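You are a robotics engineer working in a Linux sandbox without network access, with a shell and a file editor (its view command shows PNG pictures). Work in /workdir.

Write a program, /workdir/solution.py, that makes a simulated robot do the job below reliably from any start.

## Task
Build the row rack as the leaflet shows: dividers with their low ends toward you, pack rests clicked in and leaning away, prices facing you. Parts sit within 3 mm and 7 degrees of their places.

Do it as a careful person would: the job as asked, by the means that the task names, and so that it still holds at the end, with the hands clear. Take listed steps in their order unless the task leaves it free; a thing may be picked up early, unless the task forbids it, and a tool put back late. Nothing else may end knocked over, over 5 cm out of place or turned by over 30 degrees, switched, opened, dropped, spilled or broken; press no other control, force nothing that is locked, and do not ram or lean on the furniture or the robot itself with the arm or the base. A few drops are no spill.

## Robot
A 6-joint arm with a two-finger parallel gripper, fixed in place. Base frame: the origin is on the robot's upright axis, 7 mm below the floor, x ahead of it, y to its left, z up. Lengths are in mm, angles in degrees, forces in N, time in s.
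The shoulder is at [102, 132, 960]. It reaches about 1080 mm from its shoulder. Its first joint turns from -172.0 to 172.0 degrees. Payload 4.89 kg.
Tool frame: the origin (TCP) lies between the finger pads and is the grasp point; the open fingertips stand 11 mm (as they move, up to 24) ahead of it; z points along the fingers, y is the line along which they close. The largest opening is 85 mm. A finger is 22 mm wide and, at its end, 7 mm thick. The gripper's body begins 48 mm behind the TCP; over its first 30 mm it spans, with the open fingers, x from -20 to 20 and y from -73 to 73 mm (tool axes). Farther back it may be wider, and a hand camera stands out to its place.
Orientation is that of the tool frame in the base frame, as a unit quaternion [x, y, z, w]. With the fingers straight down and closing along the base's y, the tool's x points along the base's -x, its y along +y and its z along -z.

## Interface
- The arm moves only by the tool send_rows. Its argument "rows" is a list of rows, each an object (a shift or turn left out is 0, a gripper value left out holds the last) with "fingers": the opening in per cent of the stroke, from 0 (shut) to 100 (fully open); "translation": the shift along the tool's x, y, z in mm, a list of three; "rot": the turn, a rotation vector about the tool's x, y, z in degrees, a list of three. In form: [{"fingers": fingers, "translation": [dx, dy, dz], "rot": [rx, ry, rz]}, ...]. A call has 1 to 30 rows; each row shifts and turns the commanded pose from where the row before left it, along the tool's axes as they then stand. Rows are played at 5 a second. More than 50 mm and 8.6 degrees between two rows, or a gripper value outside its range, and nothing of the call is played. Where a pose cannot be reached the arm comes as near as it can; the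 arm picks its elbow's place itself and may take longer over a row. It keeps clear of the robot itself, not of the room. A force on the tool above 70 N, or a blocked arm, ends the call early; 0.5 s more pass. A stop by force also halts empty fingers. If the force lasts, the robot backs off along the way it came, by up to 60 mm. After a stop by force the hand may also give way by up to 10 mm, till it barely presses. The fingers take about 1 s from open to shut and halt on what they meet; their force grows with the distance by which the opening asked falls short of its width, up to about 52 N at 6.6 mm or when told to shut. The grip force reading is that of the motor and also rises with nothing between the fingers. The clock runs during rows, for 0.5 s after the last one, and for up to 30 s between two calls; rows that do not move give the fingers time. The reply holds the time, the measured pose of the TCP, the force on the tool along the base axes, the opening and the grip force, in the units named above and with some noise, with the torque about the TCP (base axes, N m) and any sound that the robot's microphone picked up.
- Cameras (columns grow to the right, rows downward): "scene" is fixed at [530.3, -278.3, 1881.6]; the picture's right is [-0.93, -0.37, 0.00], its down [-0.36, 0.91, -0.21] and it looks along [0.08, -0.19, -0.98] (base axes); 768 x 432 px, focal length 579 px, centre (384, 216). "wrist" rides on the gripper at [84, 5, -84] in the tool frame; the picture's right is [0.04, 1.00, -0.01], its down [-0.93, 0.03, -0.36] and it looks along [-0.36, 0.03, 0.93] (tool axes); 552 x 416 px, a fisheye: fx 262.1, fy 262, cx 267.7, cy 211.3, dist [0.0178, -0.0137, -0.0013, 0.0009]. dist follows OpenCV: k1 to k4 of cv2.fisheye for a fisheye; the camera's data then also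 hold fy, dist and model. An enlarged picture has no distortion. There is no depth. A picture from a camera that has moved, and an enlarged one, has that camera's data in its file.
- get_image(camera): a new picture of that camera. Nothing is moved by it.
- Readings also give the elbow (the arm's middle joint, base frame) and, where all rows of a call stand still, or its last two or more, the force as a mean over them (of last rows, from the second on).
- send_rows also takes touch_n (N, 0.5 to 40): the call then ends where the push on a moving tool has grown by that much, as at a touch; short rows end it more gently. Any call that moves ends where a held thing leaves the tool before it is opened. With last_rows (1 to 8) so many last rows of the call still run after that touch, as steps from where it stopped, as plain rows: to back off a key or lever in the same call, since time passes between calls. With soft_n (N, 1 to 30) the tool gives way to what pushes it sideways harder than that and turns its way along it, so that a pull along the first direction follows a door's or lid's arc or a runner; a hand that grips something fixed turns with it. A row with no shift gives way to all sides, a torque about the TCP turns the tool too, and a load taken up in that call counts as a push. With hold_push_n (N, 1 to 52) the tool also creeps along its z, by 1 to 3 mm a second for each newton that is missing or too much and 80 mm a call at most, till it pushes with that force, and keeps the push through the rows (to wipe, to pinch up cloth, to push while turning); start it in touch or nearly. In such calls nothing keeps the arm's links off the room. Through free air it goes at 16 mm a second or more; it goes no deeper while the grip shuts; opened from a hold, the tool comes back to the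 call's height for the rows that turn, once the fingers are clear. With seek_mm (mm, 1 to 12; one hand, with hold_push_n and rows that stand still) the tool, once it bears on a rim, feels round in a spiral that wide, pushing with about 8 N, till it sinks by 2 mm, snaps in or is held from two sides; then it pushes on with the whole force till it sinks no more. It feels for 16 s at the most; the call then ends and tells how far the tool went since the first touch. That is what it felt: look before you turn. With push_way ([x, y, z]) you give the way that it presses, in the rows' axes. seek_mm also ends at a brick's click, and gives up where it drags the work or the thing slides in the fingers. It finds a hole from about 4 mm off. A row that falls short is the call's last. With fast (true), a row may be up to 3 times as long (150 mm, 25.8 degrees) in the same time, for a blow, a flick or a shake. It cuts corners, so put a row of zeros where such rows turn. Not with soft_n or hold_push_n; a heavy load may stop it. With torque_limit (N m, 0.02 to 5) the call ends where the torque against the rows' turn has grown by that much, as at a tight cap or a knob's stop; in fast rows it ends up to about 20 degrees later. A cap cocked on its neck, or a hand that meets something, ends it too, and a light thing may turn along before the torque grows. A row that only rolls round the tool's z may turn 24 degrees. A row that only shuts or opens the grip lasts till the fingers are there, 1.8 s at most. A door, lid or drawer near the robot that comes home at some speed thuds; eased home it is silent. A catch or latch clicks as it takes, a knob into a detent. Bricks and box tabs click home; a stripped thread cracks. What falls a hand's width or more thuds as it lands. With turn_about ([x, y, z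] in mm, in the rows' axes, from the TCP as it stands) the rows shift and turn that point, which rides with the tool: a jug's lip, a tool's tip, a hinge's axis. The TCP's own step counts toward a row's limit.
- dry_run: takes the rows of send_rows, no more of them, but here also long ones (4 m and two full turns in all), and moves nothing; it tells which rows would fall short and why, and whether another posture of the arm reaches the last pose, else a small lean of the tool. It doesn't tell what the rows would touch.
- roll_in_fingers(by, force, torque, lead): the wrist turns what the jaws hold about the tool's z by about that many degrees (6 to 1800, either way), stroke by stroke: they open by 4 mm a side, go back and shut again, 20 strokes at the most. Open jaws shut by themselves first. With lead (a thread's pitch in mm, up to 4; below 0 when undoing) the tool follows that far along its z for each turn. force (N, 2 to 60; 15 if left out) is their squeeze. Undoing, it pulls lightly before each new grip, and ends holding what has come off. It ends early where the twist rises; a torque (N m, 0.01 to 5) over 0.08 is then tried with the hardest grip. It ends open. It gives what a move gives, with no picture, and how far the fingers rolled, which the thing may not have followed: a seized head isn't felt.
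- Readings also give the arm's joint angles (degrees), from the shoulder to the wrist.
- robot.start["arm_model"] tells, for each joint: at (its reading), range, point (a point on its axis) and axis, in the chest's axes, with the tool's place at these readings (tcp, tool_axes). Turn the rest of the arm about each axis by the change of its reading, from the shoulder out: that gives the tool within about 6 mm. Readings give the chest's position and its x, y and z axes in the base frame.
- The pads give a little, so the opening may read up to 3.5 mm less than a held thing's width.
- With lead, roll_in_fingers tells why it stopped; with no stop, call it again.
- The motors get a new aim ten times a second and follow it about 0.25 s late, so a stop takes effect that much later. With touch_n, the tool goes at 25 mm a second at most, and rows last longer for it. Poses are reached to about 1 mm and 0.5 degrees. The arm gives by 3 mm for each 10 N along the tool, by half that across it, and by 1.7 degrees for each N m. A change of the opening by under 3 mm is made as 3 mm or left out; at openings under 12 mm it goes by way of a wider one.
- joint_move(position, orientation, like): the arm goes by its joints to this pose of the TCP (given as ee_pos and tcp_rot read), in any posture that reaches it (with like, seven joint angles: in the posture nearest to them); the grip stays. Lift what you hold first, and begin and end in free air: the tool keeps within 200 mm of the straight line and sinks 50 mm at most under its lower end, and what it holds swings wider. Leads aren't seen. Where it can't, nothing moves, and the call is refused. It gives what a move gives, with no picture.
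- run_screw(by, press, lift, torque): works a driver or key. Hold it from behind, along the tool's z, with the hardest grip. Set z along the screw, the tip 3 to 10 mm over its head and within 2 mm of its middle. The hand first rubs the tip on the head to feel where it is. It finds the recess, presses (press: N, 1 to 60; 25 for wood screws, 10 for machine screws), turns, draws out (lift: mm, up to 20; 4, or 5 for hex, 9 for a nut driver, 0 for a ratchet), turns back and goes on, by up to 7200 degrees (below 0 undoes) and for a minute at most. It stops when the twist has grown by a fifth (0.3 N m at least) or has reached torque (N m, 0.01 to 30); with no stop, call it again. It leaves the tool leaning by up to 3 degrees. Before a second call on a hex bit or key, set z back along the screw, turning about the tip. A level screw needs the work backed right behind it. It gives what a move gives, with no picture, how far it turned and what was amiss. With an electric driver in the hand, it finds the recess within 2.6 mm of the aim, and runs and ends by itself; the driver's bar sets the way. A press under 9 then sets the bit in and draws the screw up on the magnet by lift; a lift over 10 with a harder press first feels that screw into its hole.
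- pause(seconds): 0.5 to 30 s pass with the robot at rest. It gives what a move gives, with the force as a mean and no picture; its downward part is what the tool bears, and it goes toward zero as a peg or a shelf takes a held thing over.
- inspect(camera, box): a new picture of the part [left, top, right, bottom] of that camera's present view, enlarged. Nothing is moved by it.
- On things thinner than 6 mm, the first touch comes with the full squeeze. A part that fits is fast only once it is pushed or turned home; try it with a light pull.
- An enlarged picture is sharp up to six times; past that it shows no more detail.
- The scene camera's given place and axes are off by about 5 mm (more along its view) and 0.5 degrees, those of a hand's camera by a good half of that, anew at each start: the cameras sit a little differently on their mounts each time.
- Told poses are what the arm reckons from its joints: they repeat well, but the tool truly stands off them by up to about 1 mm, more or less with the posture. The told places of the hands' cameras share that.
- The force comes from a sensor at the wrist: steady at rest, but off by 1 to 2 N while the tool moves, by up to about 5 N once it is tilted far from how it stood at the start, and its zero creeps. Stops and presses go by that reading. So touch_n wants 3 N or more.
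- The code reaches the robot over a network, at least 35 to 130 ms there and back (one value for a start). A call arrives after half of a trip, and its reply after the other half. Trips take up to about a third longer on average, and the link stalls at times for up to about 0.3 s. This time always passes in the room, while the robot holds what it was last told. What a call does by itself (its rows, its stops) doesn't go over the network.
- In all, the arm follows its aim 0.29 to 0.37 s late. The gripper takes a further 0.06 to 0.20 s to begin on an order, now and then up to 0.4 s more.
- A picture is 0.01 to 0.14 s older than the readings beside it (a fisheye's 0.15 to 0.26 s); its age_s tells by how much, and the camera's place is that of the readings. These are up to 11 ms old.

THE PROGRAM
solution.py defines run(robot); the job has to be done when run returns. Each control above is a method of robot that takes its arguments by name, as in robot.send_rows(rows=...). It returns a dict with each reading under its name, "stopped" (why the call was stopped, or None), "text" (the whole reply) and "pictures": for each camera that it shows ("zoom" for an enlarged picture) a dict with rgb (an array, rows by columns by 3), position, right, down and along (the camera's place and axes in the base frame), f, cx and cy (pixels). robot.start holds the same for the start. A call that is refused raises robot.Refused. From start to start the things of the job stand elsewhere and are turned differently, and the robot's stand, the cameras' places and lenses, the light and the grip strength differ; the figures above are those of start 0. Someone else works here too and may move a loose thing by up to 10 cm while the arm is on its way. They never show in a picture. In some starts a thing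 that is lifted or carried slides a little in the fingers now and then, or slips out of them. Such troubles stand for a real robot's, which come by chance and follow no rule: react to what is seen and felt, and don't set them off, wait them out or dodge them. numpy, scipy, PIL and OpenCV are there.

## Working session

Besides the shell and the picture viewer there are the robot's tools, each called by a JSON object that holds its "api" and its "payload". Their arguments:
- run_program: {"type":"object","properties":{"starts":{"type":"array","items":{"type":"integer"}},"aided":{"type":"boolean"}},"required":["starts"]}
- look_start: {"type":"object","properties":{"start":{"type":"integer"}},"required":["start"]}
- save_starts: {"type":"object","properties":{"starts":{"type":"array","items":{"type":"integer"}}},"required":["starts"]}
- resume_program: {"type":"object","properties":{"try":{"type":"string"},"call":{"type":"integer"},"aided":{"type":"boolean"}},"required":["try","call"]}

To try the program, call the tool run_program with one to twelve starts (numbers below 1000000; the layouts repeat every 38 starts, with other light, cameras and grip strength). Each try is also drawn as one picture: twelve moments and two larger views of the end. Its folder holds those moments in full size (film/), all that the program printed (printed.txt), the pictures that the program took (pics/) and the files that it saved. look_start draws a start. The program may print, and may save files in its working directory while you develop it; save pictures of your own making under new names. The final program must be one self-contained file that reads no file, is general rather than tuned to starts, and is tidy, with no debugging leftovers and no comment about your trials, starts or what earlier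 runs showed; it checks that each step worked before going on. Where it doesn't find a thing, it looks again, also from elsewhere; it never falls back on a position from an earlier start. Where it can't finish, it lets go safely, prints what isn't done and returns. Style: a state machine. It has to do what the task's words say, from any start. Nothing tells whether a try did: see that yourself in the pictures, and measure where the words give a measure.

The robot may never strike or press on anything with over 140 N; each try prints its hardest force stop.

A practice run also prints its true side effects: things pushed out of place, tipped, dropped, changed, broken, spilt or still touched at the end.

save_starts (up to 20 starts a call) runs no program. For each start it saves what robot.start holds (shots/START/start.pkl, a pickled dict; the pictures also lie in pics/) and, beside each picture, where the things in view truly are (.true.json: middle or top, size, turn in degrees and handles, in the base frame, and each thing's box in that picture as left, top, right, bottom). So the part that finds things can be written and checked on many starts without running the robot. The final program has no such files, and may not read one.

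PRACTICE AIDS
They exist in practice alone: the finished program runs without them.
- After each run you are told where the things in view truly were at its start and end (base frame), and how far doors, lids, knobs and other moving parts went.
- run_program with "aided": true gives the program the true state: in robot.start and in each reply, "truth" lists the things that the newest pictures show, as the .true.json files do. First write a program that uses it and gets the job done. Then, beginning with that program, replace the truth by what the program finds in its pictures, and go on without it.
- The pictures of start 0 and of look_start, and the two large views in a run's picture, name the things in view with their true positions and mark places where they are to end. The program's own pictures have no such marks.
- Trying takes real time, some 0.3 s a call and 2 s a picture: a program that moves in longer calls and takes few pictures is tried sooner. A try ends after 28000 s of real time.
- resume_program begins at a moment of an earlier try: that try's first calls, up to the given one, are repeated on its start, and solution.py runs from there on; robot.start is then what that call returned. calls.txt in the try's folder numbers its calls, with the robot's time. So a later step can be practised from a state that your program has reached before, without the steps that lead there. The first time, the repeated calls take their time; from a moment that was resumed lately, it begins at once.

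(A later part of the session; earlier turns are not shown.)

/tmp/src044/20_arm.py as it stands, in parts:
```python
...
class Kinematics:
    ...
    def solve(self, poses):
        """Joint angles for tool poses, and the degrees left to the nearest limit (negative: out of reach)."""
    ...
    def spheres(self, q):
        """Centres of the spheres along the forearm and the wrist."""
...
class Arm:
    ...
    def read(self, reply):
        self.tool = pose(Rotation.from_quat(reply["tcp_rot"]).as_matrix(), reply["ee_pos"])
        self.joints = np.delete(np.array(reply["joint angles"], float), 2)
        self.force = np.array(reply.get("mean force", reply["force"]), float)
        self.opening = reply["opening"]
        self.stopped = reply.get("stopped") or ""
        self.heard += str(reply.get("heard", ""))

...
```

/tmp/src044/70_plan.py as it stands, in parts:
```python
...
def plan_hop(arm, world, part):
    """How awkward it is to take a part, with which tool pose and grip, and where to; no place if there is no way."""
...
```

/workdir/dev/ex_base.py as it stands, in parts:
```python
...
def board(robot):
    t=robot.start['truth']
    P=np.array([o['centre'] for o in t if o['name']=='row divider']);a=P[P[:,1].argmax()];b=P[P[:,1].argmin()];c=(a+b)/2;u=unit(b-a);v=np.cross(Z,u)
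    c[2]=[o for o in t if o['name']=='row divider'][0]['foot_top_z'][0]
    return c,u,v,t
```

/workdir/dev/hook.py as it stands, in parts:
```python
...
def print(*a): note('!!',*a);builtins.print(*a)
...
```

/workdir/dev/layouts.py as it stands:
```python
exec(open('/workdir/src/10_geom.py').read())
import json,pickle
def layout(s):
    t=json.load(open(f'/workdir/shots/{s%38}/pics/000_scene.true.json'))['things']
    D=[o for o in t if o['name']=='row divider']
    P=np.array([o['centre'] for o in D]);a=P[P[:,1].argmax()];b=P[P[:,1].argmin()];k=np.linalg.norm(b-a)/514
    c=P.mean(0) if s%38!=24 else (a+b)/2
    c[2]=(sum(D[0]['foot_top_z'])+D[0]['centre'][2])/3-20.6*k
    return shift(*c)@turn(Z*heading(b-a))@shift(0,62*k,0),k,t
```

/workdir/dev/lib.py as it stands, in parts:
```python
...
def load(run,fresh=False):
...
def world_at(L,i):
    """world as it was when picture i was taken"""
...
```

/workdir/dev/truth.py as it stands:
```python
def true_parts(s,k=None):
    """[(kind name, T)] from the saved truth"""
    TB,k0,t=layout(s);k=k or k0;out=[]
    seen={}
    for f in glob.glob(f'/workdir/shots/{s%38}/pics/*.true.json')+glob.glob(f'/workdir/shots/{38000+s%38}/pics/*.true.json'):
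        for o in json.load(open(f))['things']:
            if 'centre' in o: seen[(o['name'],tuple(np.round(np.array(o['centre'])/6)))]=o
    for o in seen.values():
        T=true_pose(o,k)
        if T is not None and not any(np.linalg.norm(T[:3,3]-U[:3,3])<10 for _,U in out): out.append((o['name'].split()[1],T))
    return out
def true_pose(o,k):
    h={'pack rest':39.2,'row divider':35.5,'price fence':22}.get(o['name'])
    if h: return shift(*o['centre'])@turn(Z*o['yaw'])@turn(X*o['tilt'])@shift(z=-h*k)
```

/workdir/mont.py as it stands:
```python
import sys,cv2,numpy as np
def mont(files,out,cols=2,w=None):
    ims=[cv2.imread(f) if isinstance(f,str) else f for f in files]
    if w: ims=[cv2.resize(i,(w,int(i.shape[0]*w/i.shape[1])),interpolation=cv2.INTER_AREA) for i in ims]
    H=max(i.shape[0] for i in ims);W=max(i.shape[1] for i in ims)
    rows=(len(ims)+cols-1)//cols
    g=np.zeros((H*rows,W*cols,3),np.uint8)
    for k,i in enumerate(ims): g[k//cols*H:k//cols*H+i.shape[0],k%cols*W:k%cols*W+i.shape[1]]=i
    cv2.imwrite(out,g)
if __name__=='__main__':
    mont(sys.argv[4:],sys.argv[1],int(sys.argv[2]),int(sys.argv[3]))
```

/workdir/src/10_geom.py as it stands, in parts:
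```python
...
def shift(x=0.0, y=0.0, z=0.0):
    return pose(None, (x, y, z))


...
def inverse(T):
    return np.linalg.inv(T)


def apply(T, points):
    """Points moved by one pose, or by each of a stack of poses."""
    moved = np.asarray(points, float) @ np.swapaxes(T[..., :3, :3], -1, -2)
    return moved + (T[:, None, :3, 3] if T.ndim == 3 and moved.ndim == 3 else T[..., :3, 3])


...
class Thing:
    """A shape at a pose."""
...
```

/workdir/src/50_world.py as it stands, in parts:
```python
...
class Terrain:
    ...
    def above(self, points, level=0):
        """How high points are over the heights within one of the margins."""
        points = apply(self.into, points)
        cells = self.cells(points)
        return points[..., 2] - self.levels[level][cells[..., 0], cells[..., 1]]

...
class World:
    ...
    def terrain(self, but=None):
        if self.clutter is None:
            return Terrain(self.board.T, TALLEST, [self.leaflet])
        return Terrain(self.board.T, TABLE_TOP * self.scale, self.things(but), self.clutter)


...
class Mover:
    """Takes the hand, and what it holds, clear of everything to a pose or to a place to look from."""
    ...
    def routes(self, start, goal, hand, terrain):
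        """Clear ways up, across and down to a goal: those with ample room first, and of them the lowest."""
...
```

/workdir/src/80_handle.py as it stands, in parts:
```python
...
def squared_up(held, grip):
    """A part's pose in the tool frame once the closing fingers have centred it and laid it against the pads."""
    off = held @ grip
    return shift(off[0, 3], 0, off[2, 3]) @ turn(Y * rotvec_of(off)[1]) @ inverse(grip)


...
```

```bash
cd /workdir && cat src/10_geom.py src/20_arm.py
```

```text
"""Builds the row rack as its leaflet shows: pack rests, then dividers, then price fences.

Things are found by fitting edge models to pictures from several sides, and all else on the table is mapped by stereo.
Each part is measured, taken, lowered into its hole by touch and measured again; a part that is lost is looked for.
The state machine that does so is the class Builder at the end of the file.
"""
import collections
import contextlib
import enum
import functools
import heapq
import itertools

import cv2
import numpy as np
from scipy import ndimage
from scipy.optimize import least_squares
from scipy.spatial import ConvexHull, KDTree
from scipy.spatial.transform import Rotation

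X, Y, Z = np.eye(3)


class Trouble(Exception):
    """A step did not work out."""


class Blocked(Trouble):
    """No grip gets a part home from where it is."""


class Stuck(Trouble):
    """There is no clear way for the arm."""


class Dropped(Trouble):
    """The part is no longer between the fingers."""


class Lost(Trouble):
    """The base is not to be found again."""


# --------------------------------------------------------------------------- poses (4 x 4, mm and degrees)

def unit(v):
    v = np.asarray(v, float)
    return v / np.maximum(np.linalg.norm(v, axis=-1, keepdims=True), 1e-9)


def dot(a, b):
    return (a * b).sum(axis=-1)


def ramp(value, zero, one):
    return np.clip((value - zero) / (one - zero), 0, 1)


def pose(rotation=None, position=(0, 0, 0)):
    T = np.eye(4)
    if rotation is not None:
        T[:3, :3] = rotation
    T[:3, 3] = position
    return T


def frame(x, z, position=(0, 0, 0)):
    return pose(np.column_stack([x, np.cross(z, x), z]), position)


def shift(x=0.0, y=0.0, z=0.0):
    return pose(None, (x, y, z))


def turn(rotvec):
    return pose(cv2.Rodrigues(np.radians(np.asarray(rotvec, float)))[0])


def turn_about(rotvec, point):
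    return shift(*point) @ turn(rotvec) @ inverse(shift(*point))


def half_turn(axis, point):
    return turn_about(180 * unit(axis), point)


def rotvec_of(T):
    return Rotation.from_matrix(T[:3, :3]).as_rotvec(degrees=True)


def twist(six):
    """The pose made of a shift (first three values) and a rotation vector (next three)."""
    return shift(*six[:3]) @ turn(six[3:6])


def inverse(T):
    return np.linalg.inv(T)


def apply(T, points):
    """Points moved by one pose, or by each of a stack of poses."""
    moved = np.asarray(points, float) @ np.swapaxes(T[..., :3, :3], -1, -2)
    return moved + (T[:, None, :3, 3] if T.ndim == 3 and moved.ndim == 3 else T[..., :3, 3])


def gap(A, B):
    """Distance and angle between two poses."""
    D = inverse(A) @ B
    return np.linalg.norm(D[:3, 3]), np.degrees(np.arccos(np.clip((np.trace(D) - 2) / 2, -1, 1)))


def blend(A, B, share):
    T = A @ turn(share * rotvec_of(inverse(A) @ B))
    T[:3, 3] = A[:3, 3] + share * (B[:3, 3] - A[:3, 3])
    return T


def heading(v):
    return np.degrees(np.arctan2(v[1], v[0]))


def levelled(T):
    return shift(*T[:3, 3]) @ turn(Z * heading(T[:3, 0]))


def angle_between(a, b):
    return np.degrees(np.arccos(np.clip(dot(unit(a), unit(b)), -1, 1)))


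def grid(x, y, z):
    return np.array(list(itertools.product(x, y, z)), float)


def disc(radius, step):
    """Level offsets within a radius."""
    steps = np.arange(-(radius // step), radius // step + 1) * step
    offsets = grid(steps, steps, [0])
    return offsets[np.linalg.norm(offsets, axis=1) <= radius]


# --------------------------------------------------------------------------- shapes

def block(cx, cy, length, width, z):
    return grid((cx - length / 2, cx + length / 2), (cy - width / 2, cy + width / 2), z)


def rim(cx, cy, length, width, z):
    return block(cx, cy, length, width, (z,))[[0, 1, 3, 2]]


def rounded(corners):
    """Outline of a convex polygon given as (x, y, corner radius)."""
    corners = np.array(corners, float)
    outline = []
    for i, (x, y, radius) in enumerate(corners):
        here = np.array([x, y])
        a, b = unit(corners[i - 1, :2] - here), unit(corners[(i + 1) % len(corners), :2] - here)
        half = np.arccos(a @ b) / 2
        centre = here + unit(a + b) * radius / np.sin(half)
        first, last = (here + d * radius / np.tan(half) - centre for d in (a, b))
        outline += [centre + radius * unit(first + t * (last - first)) for t in np.linspace(0, 1, 5 if radius else 1)]
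    return np.array(outline)


class Shape:
    """Convex solids with holes in their tops, and points along the edges that a camera can make out."""

    def __init__(self, solids, rims=(), spacing=3.0, scale=1.0):
        self.scale = scale
        self.solids = [scale * np.asarray(solid, float) for solid in solids]
        self.rims = [scale * loop for loop in rims]
        self.corners = np.vstack(self.solids)
        self.middle = (self.corners.min(axis=0) + self.corners.max(axis=0)) / 2
        self.radius = np.linalg.norm(self.corners - self.middle, axis=1).max()
        self.planes, edges = [], []
        for solid in self.solids:
            hull = ConvexHull(solid)
            self.planes.append(np.unique(hull.equations.round(5), axis=0))
            for i, j in ((i, j) for i, row in enumerate(hull.neighbors) for j in row if j > i):
                first, second = hull.equations[i, :3], hull.equations[j, :3]
                if first @ second < 0.9999:
                    a, b = np.intersect1d(hull.simplices[i], hull.simplices[j])
                    edges.append((solid[a], solid[b], first, second))
        for loop in self.rims:
            edges += [(a, b, Z, unit(np.cross(b - a, Z))) for a, b in zip(loop, np.roll(loop, -1, axis=0))]
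        rows = []
        for a, b, first, second in edges:
            count = int(round(np.linalg.norm(b - a) / spacing))
            rows += [(a + (b - a) * (i + 0.5) / count, unit(b - a), first, second) for i in range(count)]
        self.points, self.tangents, self.side_a, self.side_b = (np.array(column) for column in zip(*rows))
        self.sharp = dot(self.side_a, self.side_b) < 0.85
        self.on_top = np.maximum(self.side_a[:, 2], self.side_b[:, 2]) > 0.999

    def distance(self, points):
        """About how far points (in the shape's frame) lie outside the shape; negative inside."""
        return np.min([(points @ p[:, :3].T + p[:, 3]).max(axis=-1) for p in self.planes], axis=0)

    def hides(self, eye, points, grow=-0.15):
        """Which points (in the shape's frame) the shape hides from the eye."""
        hidden = False
        for planes in self.planes:
            start = points @ planes[:, :3].T + planes[:, 3] - grow
            slope = (eye - points) @ planes[:, :3].T + 1e-9
            cross = -start / slope
            enter = np.where(slope < 0, cross, 0).max(axis=-1, initial=0)
            leave = np.where(slope > 0, cross, 1).min(axis=-1)
            hidden = hidden | ((enter < leave) & (leave < 1))
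        return hidden

    def salience(self, eye):
        """How well each edge point shows from the eye: 1 on an outline, less on a crease, 0 if hidden."""
        sight = unit(eye - self.points)
        a, b = dot(sight, self.side_a), dot(sight, self.side_b)
        shown = (np.maximum(a, b) > 0) & ~self.hides(eye, self.points)
        return shown * np.where(np.minimum(a, b) < 0, 1.0, 0.4 * self.sharp)


class Thing:
    """A shape at a pose."""

    def __init__(self, shape, T):
        self.shape, self.T = shape, T

    @property
    def middle(self):
        return apply(self.T, self.shape.middle)

    @property
    def corners(self):
        return apply(self.T, self.shape.corners)

    def hides(self, eye, points, grow=0.3):
        eye, points = (apply(inverse(self.T), p) for p in (eye, points))
        near = np.linalg.norm(np.cross(unit(points - eye), self.shape.middle - eye), axis=-1) < self.shape.radius + grow
        if near.any():
            near[near] = self.shape.hides(eye, points[near], grow)
        return near


# --------------------------------------------------------------------------- the arm and the hand

STROKE = 85.0                 # largest opening of the fingers
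PAD = 22.0                    # width of a finger
CLEARANCE = 12.0              # how much wider than a part the fingers are opened
ROW_MM, ROW_DEG = 40.0, 7.5   # longest step of one row
LINK_RADIUS = 62.0            # spheres of this size wrap the forearm and the wrist
STAND = (92, 215, -174)       # the front top corner of the robot's stand, from its first joint
GIVE = (0.2, 0.2, 0.45)       # how far the arm gives along the tool's axes, in mm for each newton
STILL = {"translation": [0, 0, 0]}


class Kinematics:
    """Closed-form kinematics of the six-joint arm, elbow up, for stacks of poses; lengths from the arm model."""

    def __init__(self, start):
        model = start["arm_model"]
        points = np.delete(np.array(model["point"], float), 2, axis=0) + start["chest position"]
        axes = unit(np.delete(np.array(model["axis"], float), 2, axis=0))
        tcp = np.array(model["tcp"]) + start["chest position"]
        self.origin = points[0]
        self.upper, self.fore = (np.linalg.norm(np.cross(points[i + 1] - points[i], axes[1])) for i in (1, 2))
        self.side = (points[4] - self.origin) @ axes[1]
        self.link = abs((tcp - points[4]) @ axes[4])
        self.tool = (tcp - points[4]) @ axes[5]
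        self.low, self.high = np.delete(np.array(model["range"], float), 2, axis=0).T + [[2.5], [-2.5]]
        self.low[::2], self.high[::2] = (-102, 14, 18), (102, 157, 162)   # facing ahead, neither stretched nor folded

    @staticmethod
    def _axes(q1, pitch):
        out = np.cos(q1)[:, None] * X + np.sin(q1)[:, None] * Y
        return out, np.cross(Z, out), out * np.cos(pitch)[:, None] - Z * np.sin(pitch)[:, None]

    def _links(self, q):
        q1, q2, q3, q4 = np.radians(q[:, :4]).T
        out, across, link = self._axes(q1, q2 + q3 - q4)
        elbow = self.origin + self.upper * (out * np.sin(q2)[:, None] + Z * np.cos(q2)[:, None])
        wrist = elbow + self.fore * (out * np.sin(q2 + q3)[:, None] + Z * np.cos(q2 + q3)[:, None])
        return elbow, wrist, across, link

    def forward(self, q):
        _, wrist, across, link = self._links(q)
        q5, q6 = np.radians(q[:, 4:]).T[..., None]
        z = across * np.cos(q5) - np.cross(link, across) * np.sin(q5)
        x = -link * np.cos(q6) - np.cross(z, link) * np.sin(q6)
        tcp = wrist + self.side * across + self.link * link + self.tool * z
        return np.array([frame(*row) for row in zip(x, z, tcp)])

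    def solve(self, poses):
        """Joint angles for tool poses, and the degrees left to the nearest limit (negative: out of reach)."""
        x, y, z, tcp = np.moveaxis(poses[:, :3], 2, 0)
        centre = tcp - self.tool * z - self.origin
        radius = np.maximum(np.hypot(centre[:, 0], centre[:, 1]), self.side)
        q1 = np.arctan2(centre[:, 1], centre[:, 0]) - np.arcsin(self.side / radius)
        pitch = np.arctan2(-z[:, 0] * np.cos(q1) - z[:, 1] * np.sin(q1), -z[:, 2])
        out, across, link = self._axes(q1, pitch)
        wrist = centre - self.link * link - self.side * across
        far, up = dot(wrist, out), wrist[:, 2]
        bend = np.clip((far ** 2 + up ** 2 - self.upper ** 2 - self.fore ** 2) / (2 * self.upper * self.fore), -1, 1)
        q3 = np.arccos(bend)
        q2 = np.arctan2(far, up) - np.arctan2(self.fore * np.sin(q3), self.upper + self.fore * bend)
        q5, q6 = np.arccos(np.clip(dot(z, across), -1, 1)), np.arctan2(dot(y, link), -dot(x, link))
        q = np.degrees(np.column_stack([q1, q2, q3, q2 + q3 - pitch, q5, q6]))
        off_stand = [np.linalg.norm(np.maximum(np.column_stack([p[:, 0], np.abs(p[:, 1]), p[:, 2]]) - STAND, 0), axis=1)
                     for p in (wrist, centre, tcp - self.origin)]
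        off_forearm = np.maximum(225 - q[:, 3], 138 - q[:, 4])
        off_wrist = 144 + 20 * np.sin(q6 - np.radians(53)) ** 2 - q[:, 4]
        off_body = np.minimum(np.min(off_stand, axis=0) - 88, far - 160) / 3
        return q, np.min([*(q - self.low).T, *(self.high - q).T, off_forearm, off_wrist, off_body], axis=0)

    def spheres(self, q):
        """Centres of the spheres along the forearm and the wrist."""
        elbow, wrist, across, link = self._links(q)
        centres = [elbow + t * (wrist - elbow) for t in np.linspace(0, 1.04, 7)]
        centres += [wrist + 0.5 * self.side * across]
        centres += [wrist + self.side * across + t * self.link * link for t in (-0.15, 0.4, 1)]
        return np.stack(centres, axis=1)


def tip_ahead(opening):
    """How far the fingertips stand ahead of the TCP."""
    return np.sqrt(57.15 ** 2 - (opening / 2 - 5.3) ** 2) - 32.6


class Hand:
    """The gripper's outline in the tool frame, with the fingers anywhere between two openings."""

    def __init__(self, camera, narrow, wide):
        def fingers(profile):
            return [[(s * x, side * (opening / 2 + y), tip_ahead(opening) - back)
                     for opening in (narrow, wide) for x, y, back in profile for s in (-1, 1)] for side in (-1, 1)]

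        pads = fingers([(11, 0, 0), (11, 7, 0), (11, 0, 38), (11, 7, 38)])
        backs = fingers([(7.5, 7, 5), (7.5, 13, 11), (7.5, 7, 50), (7.5, 31, 45), (7.5, 33, 52)])
        links = fingers([(19.5, 0, 41), (19.5, 5, 37), (19.5, 13, 38), (13.5, 32, 45), (19.5, 0, 52)])
        links = [np.vstack([link, grid((-19.5, 19.5), (side * 8, side * 68), [-85])])
                 for link, side in zip(links, (-1, 1))]
        ring = np.radians(np.arange(0, 360, 22.5))
        body = [[(r * np.cos(a), r * np.sin(a), z) for a in ring for r, z in ((43, -80), (43, -190), (46, -290))],
                np.vstack([block(0, 0, 60, 50, [-48]), block(0, 0, 86, 70, [-56, -80])]),
                grid((-55, -30), (-14, 14), (-115, -74)),
                grid((30, camera[0] + 24), (camera[1] - 17, camera[1] + 17), (camera[2] - 30, camera[2] + 9))]
        self.shape = Shape(pads + backs + links + body, spacing=50)
        near, far = Shape(pads + backs, spacing=4), Shape(links + body, spacing=14)
        self.finger_points, self.body_points = (np.vstack([s.points, s.corners]) for s in (near, far))


class Arm:
    """Sends the tool along poses and keeps the newest readings."""

    def __init__(self, robot):
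        self.robot = robot
        self.kinematics = Kinematics(robot.start)
        self.heard = ""
        self.read(robot.start)
        self.aim, self.doubt = self.tool, 0.0   # the commanded pose, and how little it is to be trusted
        self.bad_poses = []                     # where the hand has failed to take or to put a part
        self.camera = inverse(self.tool) @ camera_pose(robot.start["pictures"]["wrist"])
        self._hand = functools.lru_cache(None)(functools.partial(Hand, self.camera[:3, 3]))

    def hand(self, narrow, wide=None):
        return self._hand(round(narrow), round(narrow if wide is None else wide))

    def read(self, reply):
        self.tool = pose(Rotation.from_quat(reply["tcp_rot"]).as_matrix(), reply["ee_pos"])
        self.joints = np.delete(np.array(reply["joint angles"], float), 2)
        self.force = np.array(reply.get("mean force", reply["force"]), float)
        self.opening = reply["opening"]
        self.stopped = reply.get("stopped") or ""
        self.heard += str(reply.get("heard", ""))

    def send(self, rows, **options):
        try:
            reply = self.robot.send_rows(rows=rows, **options)
        except self.robot.Refused as refusal:
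            raise Trouble(f"a move was refused ({refusal})") from refusal
        self.read(reply)
        if self.stopped or "hold_push_n" in options or "out of reach" in reply["text"]:
            self.aim, self.doubt = self.tool, 1.0
        if "left the tool" in self.stopped:
            raise Dropped("the part slipped out of the fingers")
        if "out of reach" in reply["text"] and "hold_push_n" not in options:
            raise Trouble("the arm fell short of its aim")
        if self.stopped and not options:
            raise Trouble(f"the arm was {self.stopped}")

    def rows(self, poses):
        steps = [inverse(before) @ after for before, after in zip([self.aim, *poses], poses)]
        return [{"translation": step[:3, 3].tolist(), "rot": rotvec_of(step).tolist()} for step in steps]

    def can_follow(self, poses):
        return "fall short" not in self.robot.dry_run(rows=self.rows(poses[::-1 - len(poses) // 30][::-1]))["text"]

    def follow(self, poses, opening=None, settle=2, **options):
        """Passes through the poses, one row each, and tells whether a touch ended the move."""
        rows = self.rows(poses)
        if opening is not None:
            rows[0]["fingers"] = 100 * min(opening / STROKE, 1.0)
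        rows += [STILL] * settle
        for i in range(0, len(rows), 30):
            self.send(rows[i:i + 30], **options)
            if self.stopped:
                return True
            self.aim = poses[:i + 30][-1]
        return False

    @staticmethod
    def steps(start, end, mm=ROW_MM):
        distance, angle = gap(start, end)
        count = int(max(distance / mm, angle / ROW_DEG)) + 1
        return [blend(start, end, (i + 1) / count) for i in range(count)]

    def line(self, T, mm=15.0, **options):
        return self.follow(self.steps(self.aim, T, mm), **options)

    def nudge(self, offset, mm=15.0, **options):
        return self.line(shift(*offset) @ self.aim, mm, **options)

    def push(self, way, newtons, **options):
        self.send([STILL] * 5, hold_push_n=newtons, push_way=(way @ self.tool[:3, :3]).tolist(), **options)

    def ease(self, free):
        """Backs off till the force is about the one read in free air."""
        for _ in range(4):
            if np.linalg.norm(self.force - free) > 2.5:
                self.nudge(self.tool[:3, :3] @ (GIVE * ((self.force - free) @ self.tool[:3, :3])))

    def settle_aim(self):
        """In free air the tool stands where it is commanded, so its readings correct a doubtful aim."""
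        self.aim = blend(self.aim, self.tool, self.doubt)
        self.doubt /= 1 + self.doubt

    def grip(self, opening):
        self.send([{"fingers": 100 * min(opening / STROKE, 1.0)}])
```

```bash
cd /workdir && cat src/80_handle.py src/70_plan.py; grep -l "has been moved" runs/04*/printed.txt runs/03*/printed.txt | wc -l; grep -h -B3 "has been moved" runs/04[0-7]*/trace.txt | grep -E "host True" | cut -c1-130 | head -40
```

```text
# --------------------------------------------------------------------------- taking a part and putting it down

SEATED = 5.5      # a part is in its hole once the hand is this near to where that would have it
TOO_HEAVY = 4.0   # newtons: more than a part weighs, less than one end of the base
PROBES = np.array([(0, 0), (0, -0.9), (0, 0.9), (0.9, 0), (-0.9, 0), (0, 0)])   # aims to try after meeting the rim


def still_there(view, world, part):
    """Whether a picture shows a part where it was measured."""
    others = world.things(part)
    T = refine([view], part.shape, part.T, (1, 1, 1, 1, 1, 1), (2, 1.5, 1), others)
    return support([view], part.shape, T, others) > 0.58 and gap(T, part.T)[0] < 4


def squared_up(held, grip):
    """A part's pose in the tool frame once the closing fingers have centred it and laid it against the pads."""
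    off = held @ grip
    return shift(off[0, 3], 0, off[2, 3]) @ turn(Y * rotvec_of(off)[1]) @ inverse(grip)


def close_on(arm, kind, tool, grip):
    """From the hover over a part: goes down to it by feel and grips it."""
    out, width, flat, free = way_out(tool), kind.widths[grip], kind.by_edges[grip], arm.force
    reach = (tip_ahead(arm.opening) - tip_ahead(width)) * (tool[:3, 2] @ out)   # the tips sink as they close
    if arm.line(shift(*-out * (reach + 3) * flat) @ tool, 4, touch_n=6):
        arm.ease(free)
        arm.nudge(out * (reach - (2 if flat else 0.4)))
        if (arm.tool[:3, 3] - tool[:3, 3]) @ out > (2.5 if flat else 4):
            raise Trouble("the fingers met something on the way to the part")
    arm.grip(max(width - 12, 0))
    if abs(arm.opening - width) > np.clip(0.17 * width, 1.5, 3.5):
        raise Trouble("the fingers did not close on the part")


def lift(arm, free):
    """Lifts the held part and tells whether it came free; if it is stuck or brings the base along, puts it back."""
    start = arm.aim
    stuck = arm.nudge(18 * Z, touch_n=15) or (free - arm.force)[2] > TOO_HEAVY
    if stuck:
        arm.line(start, 3, touch_n=20)
    return not stuck


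def take(mover, part, tool, grip):
    """From the hover over a part: grips it and lifts it."""
    arm, free = mover.arm, mover.arm.force
    close_on(arm, part.kind, tool, grip)
    mover.load = Thing(part.shape, squared_up(inverse(arm.tool) @ part.T, part.kind.grips[grip]))
    part.T = None
    part.fast = not lift(arm, free)
    if part.fast:
        part.T, mover.load = arm.tool @ mover.load.T, None
        raise Trouble("the part is stuck")


def fit_load(view, mover, guesses, slide, swivel):
    """The best of some guesses at the held part's pose in the hand, made exact within the play that the pads leave."""
    tool, shape, closing = mover.arm.tool, mover.load.shape, np.abs(mover.load.T[1, :3])
    sigma = (*(0.2 + slide * (1 - closing)), *(0.2 + swivel * closing))
    fits = [refine([view], shape, tool @ held, sigma, (2, 1.5, 1, 0.7)) for held in guesses]
    return best_of(Match(support([view], shape, T, slack=0.5), inverse(tool) @ T) for T in fits)


def measure_load(view, mover, part, held):
    """Finds the held part's pose in the hand near a guess, in a picture from the present pose."""
    tool = mover.arm.tool
    poses = [tool @ turn(Y * angle) @ held for angle in range(-15, 16, 3)]
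    hits = search([view], part.shape, part.likeness, poses, disc(24, 1.5) @ tool[:3, [0, 2, 1]].T, 1.5, keep=4)
    return fit_load(view, mover, [held, *(inverse(tool) @ T for _, T in hits)], 3, 3)


def show_load(mover, eyes, part):
    """Holds the part's side up to the scene camera and measures how it sits in the fingers."""
    arm, world, eye = mover.arm, mover.world, eyes.scene_camera[:3, 3]
    poses = np.array([world.on_board(x, -230, z) @ turn(Z * yaw) @ frame(X, -Z) @ turn(X * lean) @ shift(z=-30)
                      for x, z, yaw in grid((-100, 50, 200), (60, 100, 150), range(0, 360, 15)) for lean in (-50, 50)])
    poses = poses[mover.airy(poses, arm.hand(arm.opening), world.terrain())]
    q, spare = arm.kinematics.solve(poses)
    sight = unit(eye - poses[:, :3, 3])
    links = np.linalg.norm(np.cross(arm.kinematics.spheres(q) - eye, sight[:, None]), axis=2).min(axis=1)
    cost = np.abs(q - arm.joints).max(axis=1) + 60 * ramp(spare, 8, 0) + 0.5 * poses[:, 2, 3]
    cost += 600 * ramp(np.abs(dot(sight, poses[:, :3, 1])), 0.8, 0.5) + 600 * ramp(links, 140, 60)
    mover.travel(poses[np.argsort(cost)[:6]])
    corners = apply(arm.tool @ mover.load.T, part.shape.corners)
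    view = eyes.zoom("scene", corners, 25)
    from_afar, *twins = (measure_load(view, mover, part, held) for held in mover.load.T @ part.kind.look_alikes)
    if best_of(twins).score > from_afar.score + 0.15:
        from_afar = best_of(twins)
    if from_afar.score < 0.4:
        raise Trouble("it can't be seen how the part sits in the fingers")
    guesses = [shift(x) @ from_afar.T for x in (0, -1.5, 1.5)]   # the scene camera's own place is not exact
    mover.load.T = fit_load(eyes.zoom("wrist", corners, 25), mover, guesses, 1.5, 0).T


def bring_over(mover, eyes, part, place):
    """Carries the part over a place and checks from there where the hole is and how the part sits in the fingers."""
    arm, load = mover.arm, mover.load
    mover.travel([shift(*place.up * (place.depth + 25)) @ place.T @ inverse(load.T)])
    if place.depth:
        view = eyes.zoom("wrist", apply(place.T, part.shape.corners), 50)
        if not track_host([view], mover, place.host, 12):
            find_hosts(mover, eyes)
            raise Trouble("the place has been moved")
    if part.kind.name == "pack rest":
        held = measure_load(eyes.zoom("wrist", apply(arm.tool @ load.T, part.shape.corners), 15), mover, part, load.T)
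        if held.score > SEEN and max(gap(held.T, load.T)) > 3:
            show_load(mover, eyes, part)
            mover.travel([shift(*place.up * (place.depth + 25)) @ place.T @ inverse(load.T)])


def lower(mover, place):
    """Lowers the part onto its place, feeling for the hole if it meets the rim; tells whether it got there."""
    arm, seated = mover.arm, place.T @ inverse(mover.load.T)

    def height():
        return (arm.tool[:3, 3] - seated[:3, 3]) @ place.up

    links = arm.kinematics.spheres(arm.kinematics.solve(seated[None])[0])
    if links[..., 2].min() - LINK_RADIUS < mover.world.on_board(0, 0, TABLE_TOP)[2, 3]:
        raise Trouble("as the part sits in the fingers, the wrist would meet the table")
    arm.line(shift(*place.up * (place.depth + 22)) @ seated)
    if not place.depth:
        arm.line(shift(*-6 * place.up) @ seated, 2.5, touch_n=4)
        return height() < 15
    rim_at = place.depth
    for aside in PROBES @ place.host.T[:3, :2].T:
        if not arm.line(shift(*aside + place.up * (rim_at + 4)) @ seated, 4, settle=0, touch_n=8):
            arm.line(shift(*aside - 6 * place.up) @ seated, 2.5, touch_n=6)
        rim_at = max(height(), place.depth)
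        if not -1.5 < height() - place.depth < 4:
            break
    if SEATED < height() < place.depth + 4:
        arm.push(-place.up, 9, seek_mm=3)
    return -SEATED < height() < SEATED


def click_in(arm, place, free):
    """Presses a pack rest till it snaps in; tells whether it did, by the sound or else by a light pull."""
    for newtons in (20, 30, 40, 50):
        if "snap" not in arm.heard:
            arm.push(-place.up, newtons)
    arm.ease(free)
    if "snap" in arm.heard or arm.nudge(5 * place.up, 0.7, touch_n=5):
        return True
    arm.nudge(-7 * place.up, 2, touch_n=6)
    return False


def let_go(mover, part):
    """Opens the fingers and draws them clear of the part."""
    arm = mover.arm
    if mover.load:
        part.T, mover.load = arm.tool @ mover.load.T, None
    arm.grip(arm.opening + CLEARANCE)
    arm.nudge(HOVER * way_out(arm.tool), 10)
    arm.settle_aim()


def set_aside(mover, part, attitude):
    """Puts the held part down on a free spot of the table, with the tool tilted as in a given pose."""
    arm, world, terrain = mover.arm, mover.world, mover.world.terrain()
    spots = [world.on_board(x, -260, TABLE_TOP)[:3, 3] for x in (100, 0, 200, -100, 300)]
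    spots.sort(key=lambda spot: terrain.above(spot + disc(70, 5)).min() < -3)
    mover.travel([shift(*spot + 110 * Z) @ turn(Z * yaw) @ pose(attitude[:3, :3])
                  for spot in spots for yaw in (0, -45, 45, -90, 90)])
    arm.nudge(-110 * Z, 4, touch_n=4)
    let_go(mover, part)


# --------------------------------------------------------------------------- planning how a part gets home
# A part that can't be set in with the grip that lifts it is put down on the way and taken anew: one hop each time.

HOVER = 40.0      # how far off a grip or a place the hand stops to look
HOP_COST = 70.0
LEANS = (0, -7, 7, -14, 14)   # a loose plate squares itself up to fingers that lean this much

Hop = collections.namedtuple("Hop", "cost tool grip place", defaults=(np.inf, None, None, None))


class Place:
    """A pose for a part on the base or the board, sunk some depth into a hole."""

    def __init__(self, host, at, orientation, depth):
        scale = host.shape.scale
        self.host, self.local, self.depth = host, shift(*scale * np.array(at)) @ orientation, scale * depth

    @property
    def T(self):
        return self.host.T @ self.local

    @property
    def up(self):
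        return self.host.T[:3, 2]


def kit_parts(world, arm, colours, behind):
    """The parts, with the places where each may sit, in the order of the leaflet's steps."""
    def homes(holes, yaw):
        return [Place(world.base, (*at, -SLOT_DEPTH), turn(Z * yaw), SLOT_DEPTH) for at in holes]

    rest, divider, fence = (kind(world.scale, arm) for kind in (rest_kind, divider_kind, fence_kind))
    sockets, slots, fronts = homes(SOCKETS, 0), homes(DIVIDER_SLOTS, 90), homes(FENCE_SLOTS, 0)
    return [*(Part(rest, blackness, sockets) for _ in sockets), *(Part(divider, greyness, slots) for _ in slots),
            *(Part(fence, hue_likeness(colour, *behind), [home]) for colour, home in zip(colours, fronts))]


def stopovers(world, kind):
    """Groups of places to put a part down on its way; from each group it can go on to an earlier one."""
    board, flips = world.board, [np.eye(4), turn(Z * 180)]
    if kind.name == "pack rest":
        groups = [[Place(board, (*at, HOLDER_TOP - SLOT_DEPTH), flip, SLOT_DEPTH)
                   for at in REST_HOLDERS for flip in flips],
                  [Place(world.base, (*at, -SLOT_DEPTH), flips[1], SLOT_DEPTH) for at in SOCKETS]]
    else:
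        slots = [(at, flip @ turn(Z * 90)) for at in DIVIDER_HOLDERS for flip in flips]
        slots += [(at, flip) for at in FENCE_HOLDERS for flip in flips if kind.name == "fence"]
        half = kind.shape.corners[:, 0].max()
        ends = [shift(-7, 0, half) @ turn(-Y * 90)] if kind.name == "divider" else [
            shift(-side * kind.shape.middle[2], 0, half) @ turn(Y * side * 90) for side in (-1, 1)]
        groups = [[Place(board, (*at, HOLDER_FLOOR), along @ stance, 12.3) for at, along in slots for stance in stances]
                  for stances in ([np.eye(4)], ends)]
    spots = sorted(grid(range(-150, 251, 100), (-240, -300), [TABLE_TOP]).tolist(), key=lambda at: abs(at[0] - 100))
    on_table = [(at, kind.lying) for at in spots] + [(at, [np.eye(4)]) for at in spots if kind.name == "pack rest"]
    return groups + [[Place(board, at, turn(Z * yaw) @ stance, 0) for yaw in range(0, 360, 30) for stance in stances]
                     for at, stances in on_table]


def way_out(tools):
    """The direction nearest to straight up in which open fingers leave a part."""
    closing = tools[..., :3, 1]
    return unit(Z - closing * closing[..., 2:])


def leaned(angle):
    """Leans the hand toward one of its fingers, about their tips."""
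    return shift(z=17 - 0.3 * abs(angle)) @ turn(X * angle) @ shift(z=-17)


def grip_costs(arm, terrain, kind, T, wanted, lean=0):
    """How awkward each of the wanted grips is on a part at pose T; infinite where the hand can't get there."""
    costs = np.full(len(kind.grips), np.inf)
    tools = T @ kind.grips @ leaned(lean)
    wanted = wanted & (tools[:, 2, 2] < 0.05) & (np.abs(tools[:, 2, 1]) < np.where(kind.by_edges, 0.14, 0.8))
    for width in np.unique(kind.widths[wanted]):
        chosen = np.flatnonzero(wanted & (kind.widths == width))
        hand, cost = arm.hand(width, width + CLEARANCE), np.zeros(len(costs))
        for distance in (0, HOVER / 2, HOVER + 20):
            poses = tools[chosen]
            poses[:, :3, 3] += distance * way_out(poses)
            q, spare = arm.kinematics.solve(poses)
            good = (spare > 0) & terrain.clears_links(arm.kinematics.spheres(q))
            chosen, poses, spare = chosen[good], poses[good], spare[good]
            room = terrain.room(poses, hand)
            own = arm.hand(width + CLEARANCE).shape.distance(apply(inverse(poses) @ T, kind.probes))
            cost[chosen] = np.maximum(cost[chosen], 50 * ramp(room, 9, 0) ** 2 + 30 * ramp(spare, 6, 0))
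            chosen = chosen[(room >= 0) & (own.min(axis=1, initial=9) > 1)]
        costs[chosen] = cost[chosen] + 0.15 * angle_between(tools[chosen, :3, 2], -Z)
    costs += 600 * np.abs(tools[:, 2, 1]) * kind.by_edges
    for off in (inverse(bad) @ tools for bad in arm.bad_poses):
        costs += 40 * ramp(np.linalg.norm(off[:, :3, 3], axis=1) + 0.5 * angle_between(off[:, :3, 2], Z), 30, 0)
    return costs


def vacant(terrain, shape, place):
    """Whether nothing but its host is where a part would be at a place."""
    points = apply(place.T, shape.points)
    proud = apply(place.local, shape.points)[:, 2]
    proud = proud - proud.min() - place.depth
    return terrain.above(points[proud > -0.5], 2 if place.depth else len(MARGINS) - 1).min() > -2.5


def free_homes(arm, world, terrain, part):
    """A part's empty homes, the nearest first; but the socket that most grips reach is kept for the last pack rest."""
    kind = part.kind
    others = [apply(other.T, other.kind.bulk) for other in world.things(part) if other in world.parts]
    homes = [home for home in part.homes
             if all(kind.shape.distance(apply(inverse(home.T), points)).min() > 1 for points in others)]
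    if kind.name == "pack rest":
        return sorted(homes, key=lambda home: np.isfinite(grip_costs(arm, terrain, kind, home.T, True)).sum())
    return sorted(homes, key=lambda home: gap(home.T, arm.tool if part.T is None else part.T)[0])


def ways_home(arm, world, part, takes):
    """For each grip, what its cheapest way home costs and where that leads first; takes tells which grips matter."""
    kind, terrain = part.kind, world.terrain(but=part)
    onward, targets = np.full(len(takes), np.inf), np.full(len(takes), None)
    for stage, group in enumerate([free_homes(arm, world, terrain, part), *stopovers(world, kind)]):
        if np.min(takes + onward) < (min(stage, 3) + 0.3) * 1.3 * HOP_COST:
            break
        known = onward.copy()
        for rank, place in enumerate(group):
            if stage == 0 or vacant(terrain, kind.shape, place):
                wanted = np.isfinite(takes) | np.isfinite(known) | (place.depth > 0)
                here = grip_costs(arm, terrain, kind, place.T, wanted)
                here = here + kind.costs + (HOP_COST + np.min(here + known) if stage else 20 * rank)
                targets[here < onward], onward = place, np.minimum(here, onward)
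    return onward, targets


def plan_hop(arm, world, part):
    """How awkward it is to take a part, with which tool pose and grip, and where to; no place if there is no way."""
    kind, terrain = part.kind, world.terrain(but=part)
    by_faces = kind.widths < 2 * PLATE
    takes = np.array([grip_costs(arm, terrain, kind, part.T, by_faces | (lean == 0), lean) + 8 * abs(lean)
                      for lean in LEANS])
    if np.isinf(takes).all():
        return Hop()
    onward, targets = ways_home(arm, world, part, takes.min(axis=0))
    lean, grip = np.unravel_index(np.argmin(takes + onward), takes.shape)
    if np.isinf(takes[lean, grip] + onward[grip]):
        return Hop()
    return Hop(takes[lean, grip], part.T @ kind.grips[grip] @ leaned(LEANS[lean]), grip, targets[grip])
4
 959.3   host True [160, 161, 162] [0.32 0.8  0.62] [36.6 -9.1  0.  -0.  -0.  -1.2]
 959.3   host True [160, 161, 162] [0.1  0.6  0.45] [ 75.5 -47.   -0.2  -0.    0.  -14.6]
2998.1   host True [455, 456, 457] [0.89 0.89 0.68] [ 0.1 -0.2 -0.  -0.   0.  -0. ]
2998.1   host True [455, 456, 457] [0.59 0.59 0.5 ] [-0.  -0.3  0.  -0.   0.  -0. ]
3710.9   host True [559, 560, 561] [0.88 0.88 0.67] [-0.1 -0.2 -0.1 -0.  -0.   0. ]
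3710.9   host True [559, 560, 561] [0.61 0.61 0.51] [-0.1 -0.8  0.  -0.   0.  -0.2]
5017.8   host True [776, 777, 778] [0.88 0.88 0.63] [-0.8 -0.8  0.  -0.  -0.   0.1]
5017.8   host True [776, 777, 778] [0.58 0.58 0.44] [-0.5 -2.1  0.  -0.   0.  -0.6]
5050.3   host True [782, 783, 784] [0.88 0.88 0.66] [-0.1  0.2 -0.  -0.   0.  -0. ]
5050.3   host True [782, 783, 784] [0.56 0.56 0.42] [-0.   0.4  0.  -0.   0.   0.1]
5102.6   host True [791, 792, 793] [0.89 0.89 0.65] [-0.1  0.1 -0.1 -0.   0.  -0. ]
5102.6   host True [791, 792, 793] [0.62 0.62 0.46] [-0.6 -1.3  0.  -0.   0.  -0.7]
7963.1   host True [1123, 1124, 1125] [0.89 0.89 0.66] [-0.4  0.   0.  -0.   0.   0.1]
7963.1   host True [1123, 1124, 1125] [0.49 0.53 0.4 ] [-2.3  0.2  0.  -0.   0.  -0.2]
8307.5   host True [1177, 1178, 1179] [0.91 0.91 0.74] [ 0.4  0.1  0.   0.  -0.  -0.1]
8307.5   host True [1177, 1178, 1179] [0.34 0.51 0.24] [ 4.3 -5.6 -0.  -0.  -0.  -2.6]
8372.1   host True [1189, 1190, 1191] [0.92 0.92 0.71] [ 0.1 -0.   0.   0.  -0.  -0. ]
8372.1   host True [1189, 1190, 1191] [0.45 0.45 0.35] [-0.9 -1.1  0.  -0.  -0.  -0.6]
8421.5   host True [1198, 1199, 1200] [0.91 0.91 0.75] [ 0.  -0.2 -0.   0.   0.  -0. ]
8421.5   host True [1198, 1199, 1200] [0.45 0.45 0.36] [-0.4 -0.1  0.  -0.  -0.  -0. ]
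8835.1   host True [1260, 1261, 1262] [0.9  0.9  0.69] [-0.2 -0.4 -0.  -0.  -0.   0. ]
8835.1   host True [1260, 1261, 1262] [0.48 0.48 0.46] [ 0.5 -0.5  0.   0.  -0.  -0.1]
1535.5   host True [265, 266, 267] [0.62 0.6  0.86] [-4.5 62.1  0.   0.  -0.  -2.4]
1535.5   host True [265, 266, 267] [0.36 0.48 0.67] [-2.3 60.7  0.1 -0.  -0.  -2.5]
```

```bash
cd /workdir && cat dev/hook.py | head -80; cat > /tmp/c.py <<'E'
exec(open('/workdir/dev/lib.py').read())
L=load('047_start152023')
w,p=world_at(L,263)
B=inverse(w.board.T)
for i in (262,263,264):
    e=L['log'][i];print(i,e['tag'],(B@e['tool'])[:3].round(2),e['joints'],e['opening'])
print('part',(B@p.T)[:3].round(2))
arm=L['arm'];L['view'](263)
hop=plan_hop(arm,w,p)
print(hop.cost,hop.grip,(B@hop.tool)[:3].round(2))
m=Mover(arm,L['eyes']);m.world=w
m.load=Thing(p.shape,squared_up(inverse(hop.tool)@p.T,p.kind.grips[hop.grip]));p.T=None
arm.opening=3.5
start=shift(z=18)@hop.tool
goal=L['log'][264]['tool']
hand=arm.hand(3.5,3.5);ter=w.terrain()
path=next(m.routes(start,goal,hand,ter))
path=np.array([start,*path])
q,sp=arm.kinematics.solve(path)
for T,qq,s in zip(path,q,sp):
    sph=arm.kinematics.spheres(qq[None])[0]
    print((B@T)[:3,3].round(0),(B@T)[:3,2].round(2),qq.round(0),round(s,1),'f',ter.above(apply(T,hand.finger_points),5).min().round(0),'b',ter.above(apply(T,hand.body_points),5).min().round(0),'l',ter.above(apply(T@m.load.T,m.load.shape.points),5).min().round(0),'lk',(apply(B,sph)[:,2].min()-62).round(0))
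E
python /tmp/c.py
```

```text
import pickle,time,builtins,traceback
np.set_printoptions(suppress=True,precision=2,linewidth=170)
PICS=open('pics.bin','wb');LOG=[];TAG=[''];B=[None];NOW=[0];TRACE=open('trace.txt','w');SNAP=[];T0=time.time()
def note(*a): builtins.print('%6.1f'%NOW[0],*a,file=TRACE,flush=True)
def print(*a): note('!!',*a);builtins.print(*a)
def six(D): return np.r_[D[:3,3],rotvec_of(D)].round(1)
def brd(T): return six(inverse(B[0].mover.world.board.T)@T)
_vi=View.__init__
def _logged(self,picture,mount,tint,arm):
    _vi(self,picture,mount,tint,arm);self.index=len(LOG)
    p=dict(picture);png=cv2.imencode('.png',np.asarray(picture['rgb']))[1];p['rgb']=(PICS.tell(),len(png));PICS.write(png.tobytes());PICS.flush();m=B[0].mover;w=m.world
    LOG.append(dict(tag=TAG[0],picture=p,tool=arm.tool,opening=arm.opening,joints=arm.joints,load=m.load and m.load.T,
        world=w and (w.base.T,w.board.T,[q.T for q in w.parts],w.clutter,[q.homes.index(q.home) if q.home else None for q in w.parts]),part=w.parts.index(B[0].part) if w and B[0].part in w.parts else None))
View.__init__=_logged
def wrap(name,after):
    f=globals()[name]
    def g(*a,**k):
        pre=after(*a,**k);next(pre)
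        r=f(*a,**k)
        try: pre.send(r)
        except StopIteration: pass
        except Exception: note('HOOK Error',traceback.format_exc())
        return r
    globals()[name]=g
def _w(name): return lambda f: wrap(name,f)
@_w('best_match')
def _(views,world,part,guesses):
    s,T,_=yield
    if TAG[0]!='stock' or 1: note('  match %.2f'%s,[v.index for v in views][:4],None if T is None else brd(T),'vs guess',None if T is None else six(inverse(guesses[0])@T))
@_w('turn_by_price')
def _(v,w,p):
    r=yield
    note('  price',p.price_seen)
@_w('read_leaflet')
def _(*a):
    r=yield
    B[0].colours=r;note('  hues',np.angle(r,deg=True))
LAST=[0]
@_w('support')
def _(*a,**k):
    r=yield
    LAST.append(r)
@_w('track_host')
def _(views,mover,host,*a):
    T=host.T;r=yield
    note('  host',r,[v.index for v in views],np.array(LAST[-3:]),six(inverse(T)@host.T))
@_w('still_there')
def _(view,*a):
    r=yield
    note('  still',r,view.index,'%.2f'%LAST[-1])
@_w('fit_load')
def _(view,mover,*a):
    s,T,_=yield
    note('  load %.2f'%s,view.index,'in tool',np.r_[T[:3,3]-mover.load.T[:3,3],rotvec_of(T@inverse(mover.load.T))].round(1))
@_w('plan_drag')
def _(arm,world,part,c):
    t=time.time();r=yield
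    note('  drag',None if r is None else (len(r),brd(r[0])[:3],brd(r[-1])[:3],six(r[-1]@inverse(r[0]))[5]),'%.1fs'%(time.time()-t))
@_w('plan_hop')
def _(arm,world,part):
    t=time.time();c,tool,g,pl=yield
    if pl: note('  plan %.0f grip'%c,g,'w %.0f cost %.0f tilt %.0f ->'%(part.kind.widths[g],part.kind.costs[g],angle_between(tool[:3,2],-Z)),'home' if pl in part.homes else 'stop',pl.local[:3,3].round(),'tilt %.0f'%angle_between((pl.T@part.kind.grips[g])[:3,2],-Z),'%.1fs'%(time.time()-t))
@_w('lower')
def _(mover,place):
    REF[0]=place.T@inverse(mover.load.T);r=yield
    note('  lower',r,six(inverse(place.T)@mover.arm.tool@mover.load.T))
@_w('take')
def _(mover,part,tool,grip):
    REF[0]=tool;r=yield
    note('  took',six(mover.load.T@part.kind.grips[grip]))
@_w('click_in')
def _(*a):
    r=yield
    note('  click',r)
REF=[None];CALLS=[0]
class Spy:
    def __init__(s,r): s.r=r;s.start=r.start;s.Refused=r.Refused
    def __getattr__(s,n):
262 search [[  0.5    0.87   0.    22.36]
 [  0.87  -0.5   -0.   -81.28]
 [ -0.     0.    -1.   137.32]] [   2.5   24.9   94.4  119.1   90.  -137.1] 85.3
263 take [[  0.25  -0.05   0.97  73.93]
 [  0.03  -1.    -0.06 -80.3 ]
 [  0.97   0.04  -0.25  69.42]] [ 16.6  56.1  65.3  57.6 146.4 -24.8] 15.9
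264 put [[ -0.96  -0.     0.28  -3.06]
 [ -0.     1.     0.   -12.82]
 [ -0.28   0.    -0.96  73.96]] [  8.5  41.5  77.2 113.3 105.3 109.6] 3.5
part [[  0.03  -0.06  -1.   123.08]
 [ -0.04  -1.     0.06 -85.19]
 [ -1.     0.04  -0.03  26.27]]
11.369193498254218 9 [[  0.25  -0.06   0.97  73.91]
 [  0.03  -1.    -0.07 -82.26]
 [  0.97   0.04  -0.25  29.54]]
[ 74. -82.  48.] [ 0.97 -0.07 -0.25] [ 17.  58.  66.  60. 146. -25.] 15.8 f 47.0 b 29.0 l 17.0 lk 45.0
[ 74. -82.  60.] [ 0.97 -0.07 -0.25] [ 17.  57.  66.  59. 146. -25.] 15.8 f 60.0 b 41.0 l 29.0 lk 57.0
[ 74. -82.  73.] [ 0.97 -0.07 -0.25] [ 17.  56.  66.  58. 146. -25.] 15.8 f 72.0 b 54.0 l 42.0 lk 70.0
[ 74. -82.  73.] [ 0.97 -0.07 -0.25] [ 17.  56.  66.  58. 146. -25.] 15.8 f 72.0 b 54.0 l 42.0 lk 70.0
[ 74. -83.  73.] [ 0.96 -0.09 -0.28] [ 16.  55.  66.  59. 145. -20.] 17.4 f 72.0 b 50.0 l 42.0 lk 78.0
[ 74. -84.  73.] [ 0.95 -0.11 -0.31] [ 16.  54.  66.  61. 143. -14.] 18.0 f 71.0 b 57.0 l 41.0 lk 86.0
[ 73. -84.  74.] [ 0.93 -0.12 -0.34] [ 16.  54.  67.  63. 141.  -9.] 18.2 f 69.0 b 61.0 l 40.0 lk 94.0
[ 72. -85.  74.] [ 0.92 -0.14 -0.37] [ 15.  53.  67.  65. 140.  -4.] 18.2 f 69.0 b 60.0 l 40.0 lk 102.0
[ 71. -85.  74.] [ 0.9  -0.15 -0.4 ] [ 15.  52.  67.  67. 138.   1.] 18.0 f 68.0 b 63.0 l 40.0 lk 110.0
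[ 69. -84.  74.] [ 0.88 -0.17 -0.44] [ 15.  52.  68.  69. 137.   6.] 17.8 f 67.0 b 65.0 l 41.0 lk 118.0
[ 68. -83.  74.] [ 0.86 -0.18 -0.47] [ 14.  51.  68.  71. 135.  11.] 17.6 f 67.0 b 66.0 l 41.0 lk 126.0
[ 66. -82.  74.] [ 0.84 -0.18 -0.5 ] [ 14.  50.  68.  73. 134.  17.] 17.4 f 67.0 b 60.0 l 42.0 lk 135.0
[ 63. -81.  75.] [ 0.82 -0.19 -0.54] [ 14.  50.  69.  75. 132.  22.] 17.3 f 67.0 b 70.0 l 43.0 lk 143.0
[ 61. -79.  75.] [ 0.8  -0.2  -0.57] [ 14.  49.  69.  77. 130.  27.] 17.4 f 67.0 b 66.0 l 45.0 lk 152.0
[ 58. -77.  76.] [ 0.77 -0.2  -0.6 ] [ 13.  48.  69.  79. 129.  32.] 17.6 f 68.0 b 72.0 l 47.0 lk 160.0
[ 55. -74.  77.] [ 0.75 -0.2  -0.64] [ 13.  48.  70.  81. 127.  37.] 18.1 f 69.0 b 79.0 l 48.0 lk 169.0
[ 52. -72.  78.] [ 0.72 -0.2  -0.67] [ 13.  47.  70.  83. 126.  42.] 18.9 f 71.0 b 78.0 l 50.0 lk 178.0
[ 48. -69.  79.] [ 0.69 -0.19 -0.7 ] [ 12.  46.  70.  84. 124.  48.] 20.0 f 72.0 b 56.0 l 50.0 lk 187.0
[ 45. -65.  81.] [ 0.66 -0.19 -0.73] [ 12.  46.  71.  86. 123.  53.] 21.4 f 73.0 b 63.0 l 48.0 lk 195.0
[ 41. -62.  83.] [ 0.63 -0.18 -0.76] [ 12.  45.  71.  88. 121.  58.] 23.1 f 74.0 b 69.0 l 47.0 lk 204.0
[ 37. -58.  85.] [ 0.6  -0.17 -0.79] [ 11.  44.  71.  90. 119.  63.] 25.2 f 75.0 b 72.0 l 44.0 lk 213.0
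[ 33. -53.  88.] [ 0.56 -0.15 -0.81] [ 11.  44.  72.  92. 118.  68.] 27.5 f 72.0 b 73.0 l 46.0 lk 222.0
[ 29. -49.  91.] [ 0.53 -0.14 -0.84] [ 11.  43.  72.  94. 116.  73.] 30.2 f 69.0 b 81.0 l 48.0 lk 231.0
[ 24. -44.  94.] [ 0.49 -0.13 -0.86] [ 10.  42.  72.  96. 115.  79.] 33.0 f 70.0 b 85.0 l 51.0 lk 240.0
[ 20. -39.  98.] [ 0.46 -0.11 -0.88] [ 10.  42.  73.  98. 113.  84.] 36.1 f 70.0 b 88.0 l 53.0 lk 249.0
[ 15. -34. 102.] [ 0.42 -0.09 -0.9 ] [ 10.  41.  73. 100. 112.  89.] 39.3 f 74.0 b 92.0 l 55.0 lk 258.0
[ 11. -29. 107.] [ 0.39 -0.07 -0.92] [  9.  40.  73. 102. 110.  94.] 42.7 f 79.0 b 98.0 l 53.0 lk 267.0
[  6. -24. 112.] [ 0.35 -0.05 -0.93] [  9.  40.  74. 104. 108.  99.] 46.0 f 85.0 b 103.0 l 41.0 lk 276.0
[  2. -18. 118.] [ 0.32 -0.02 -0.95] [  9.  39.  74. 106. 107. 104.] 49.4 f 91.0 b 110.0 l 44.0 lk 286.0
[ -3. -13. 124.] [ 0.28  0.   -0.96] [  9.  38.  74. 108. 105. 110.] 52.7 f 98.0 b 116.0 l 45.0 lk 295.0
[ -3. -13. 124.] [ 0.28  0.   -0.96] [  9.  38.  74. 108. 105. 110.] 52.7 f 98.0 b 116.0 l 45.0 lk 295.0
[ -3. -13.  99.] [ 0.28  0.   -0.96] [  9.  40.  76. 110. 105. 110.] 52.7 f 73.0 b 91.0 l 20.0 lk 270.0
[ -3. -13.  74.] [ 0.28  0.   -0.96] [  9.  42.  77. 113. 105. 110.] 52.7 f 48.0 b 66.0 l -5.0 lk 245.0
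```

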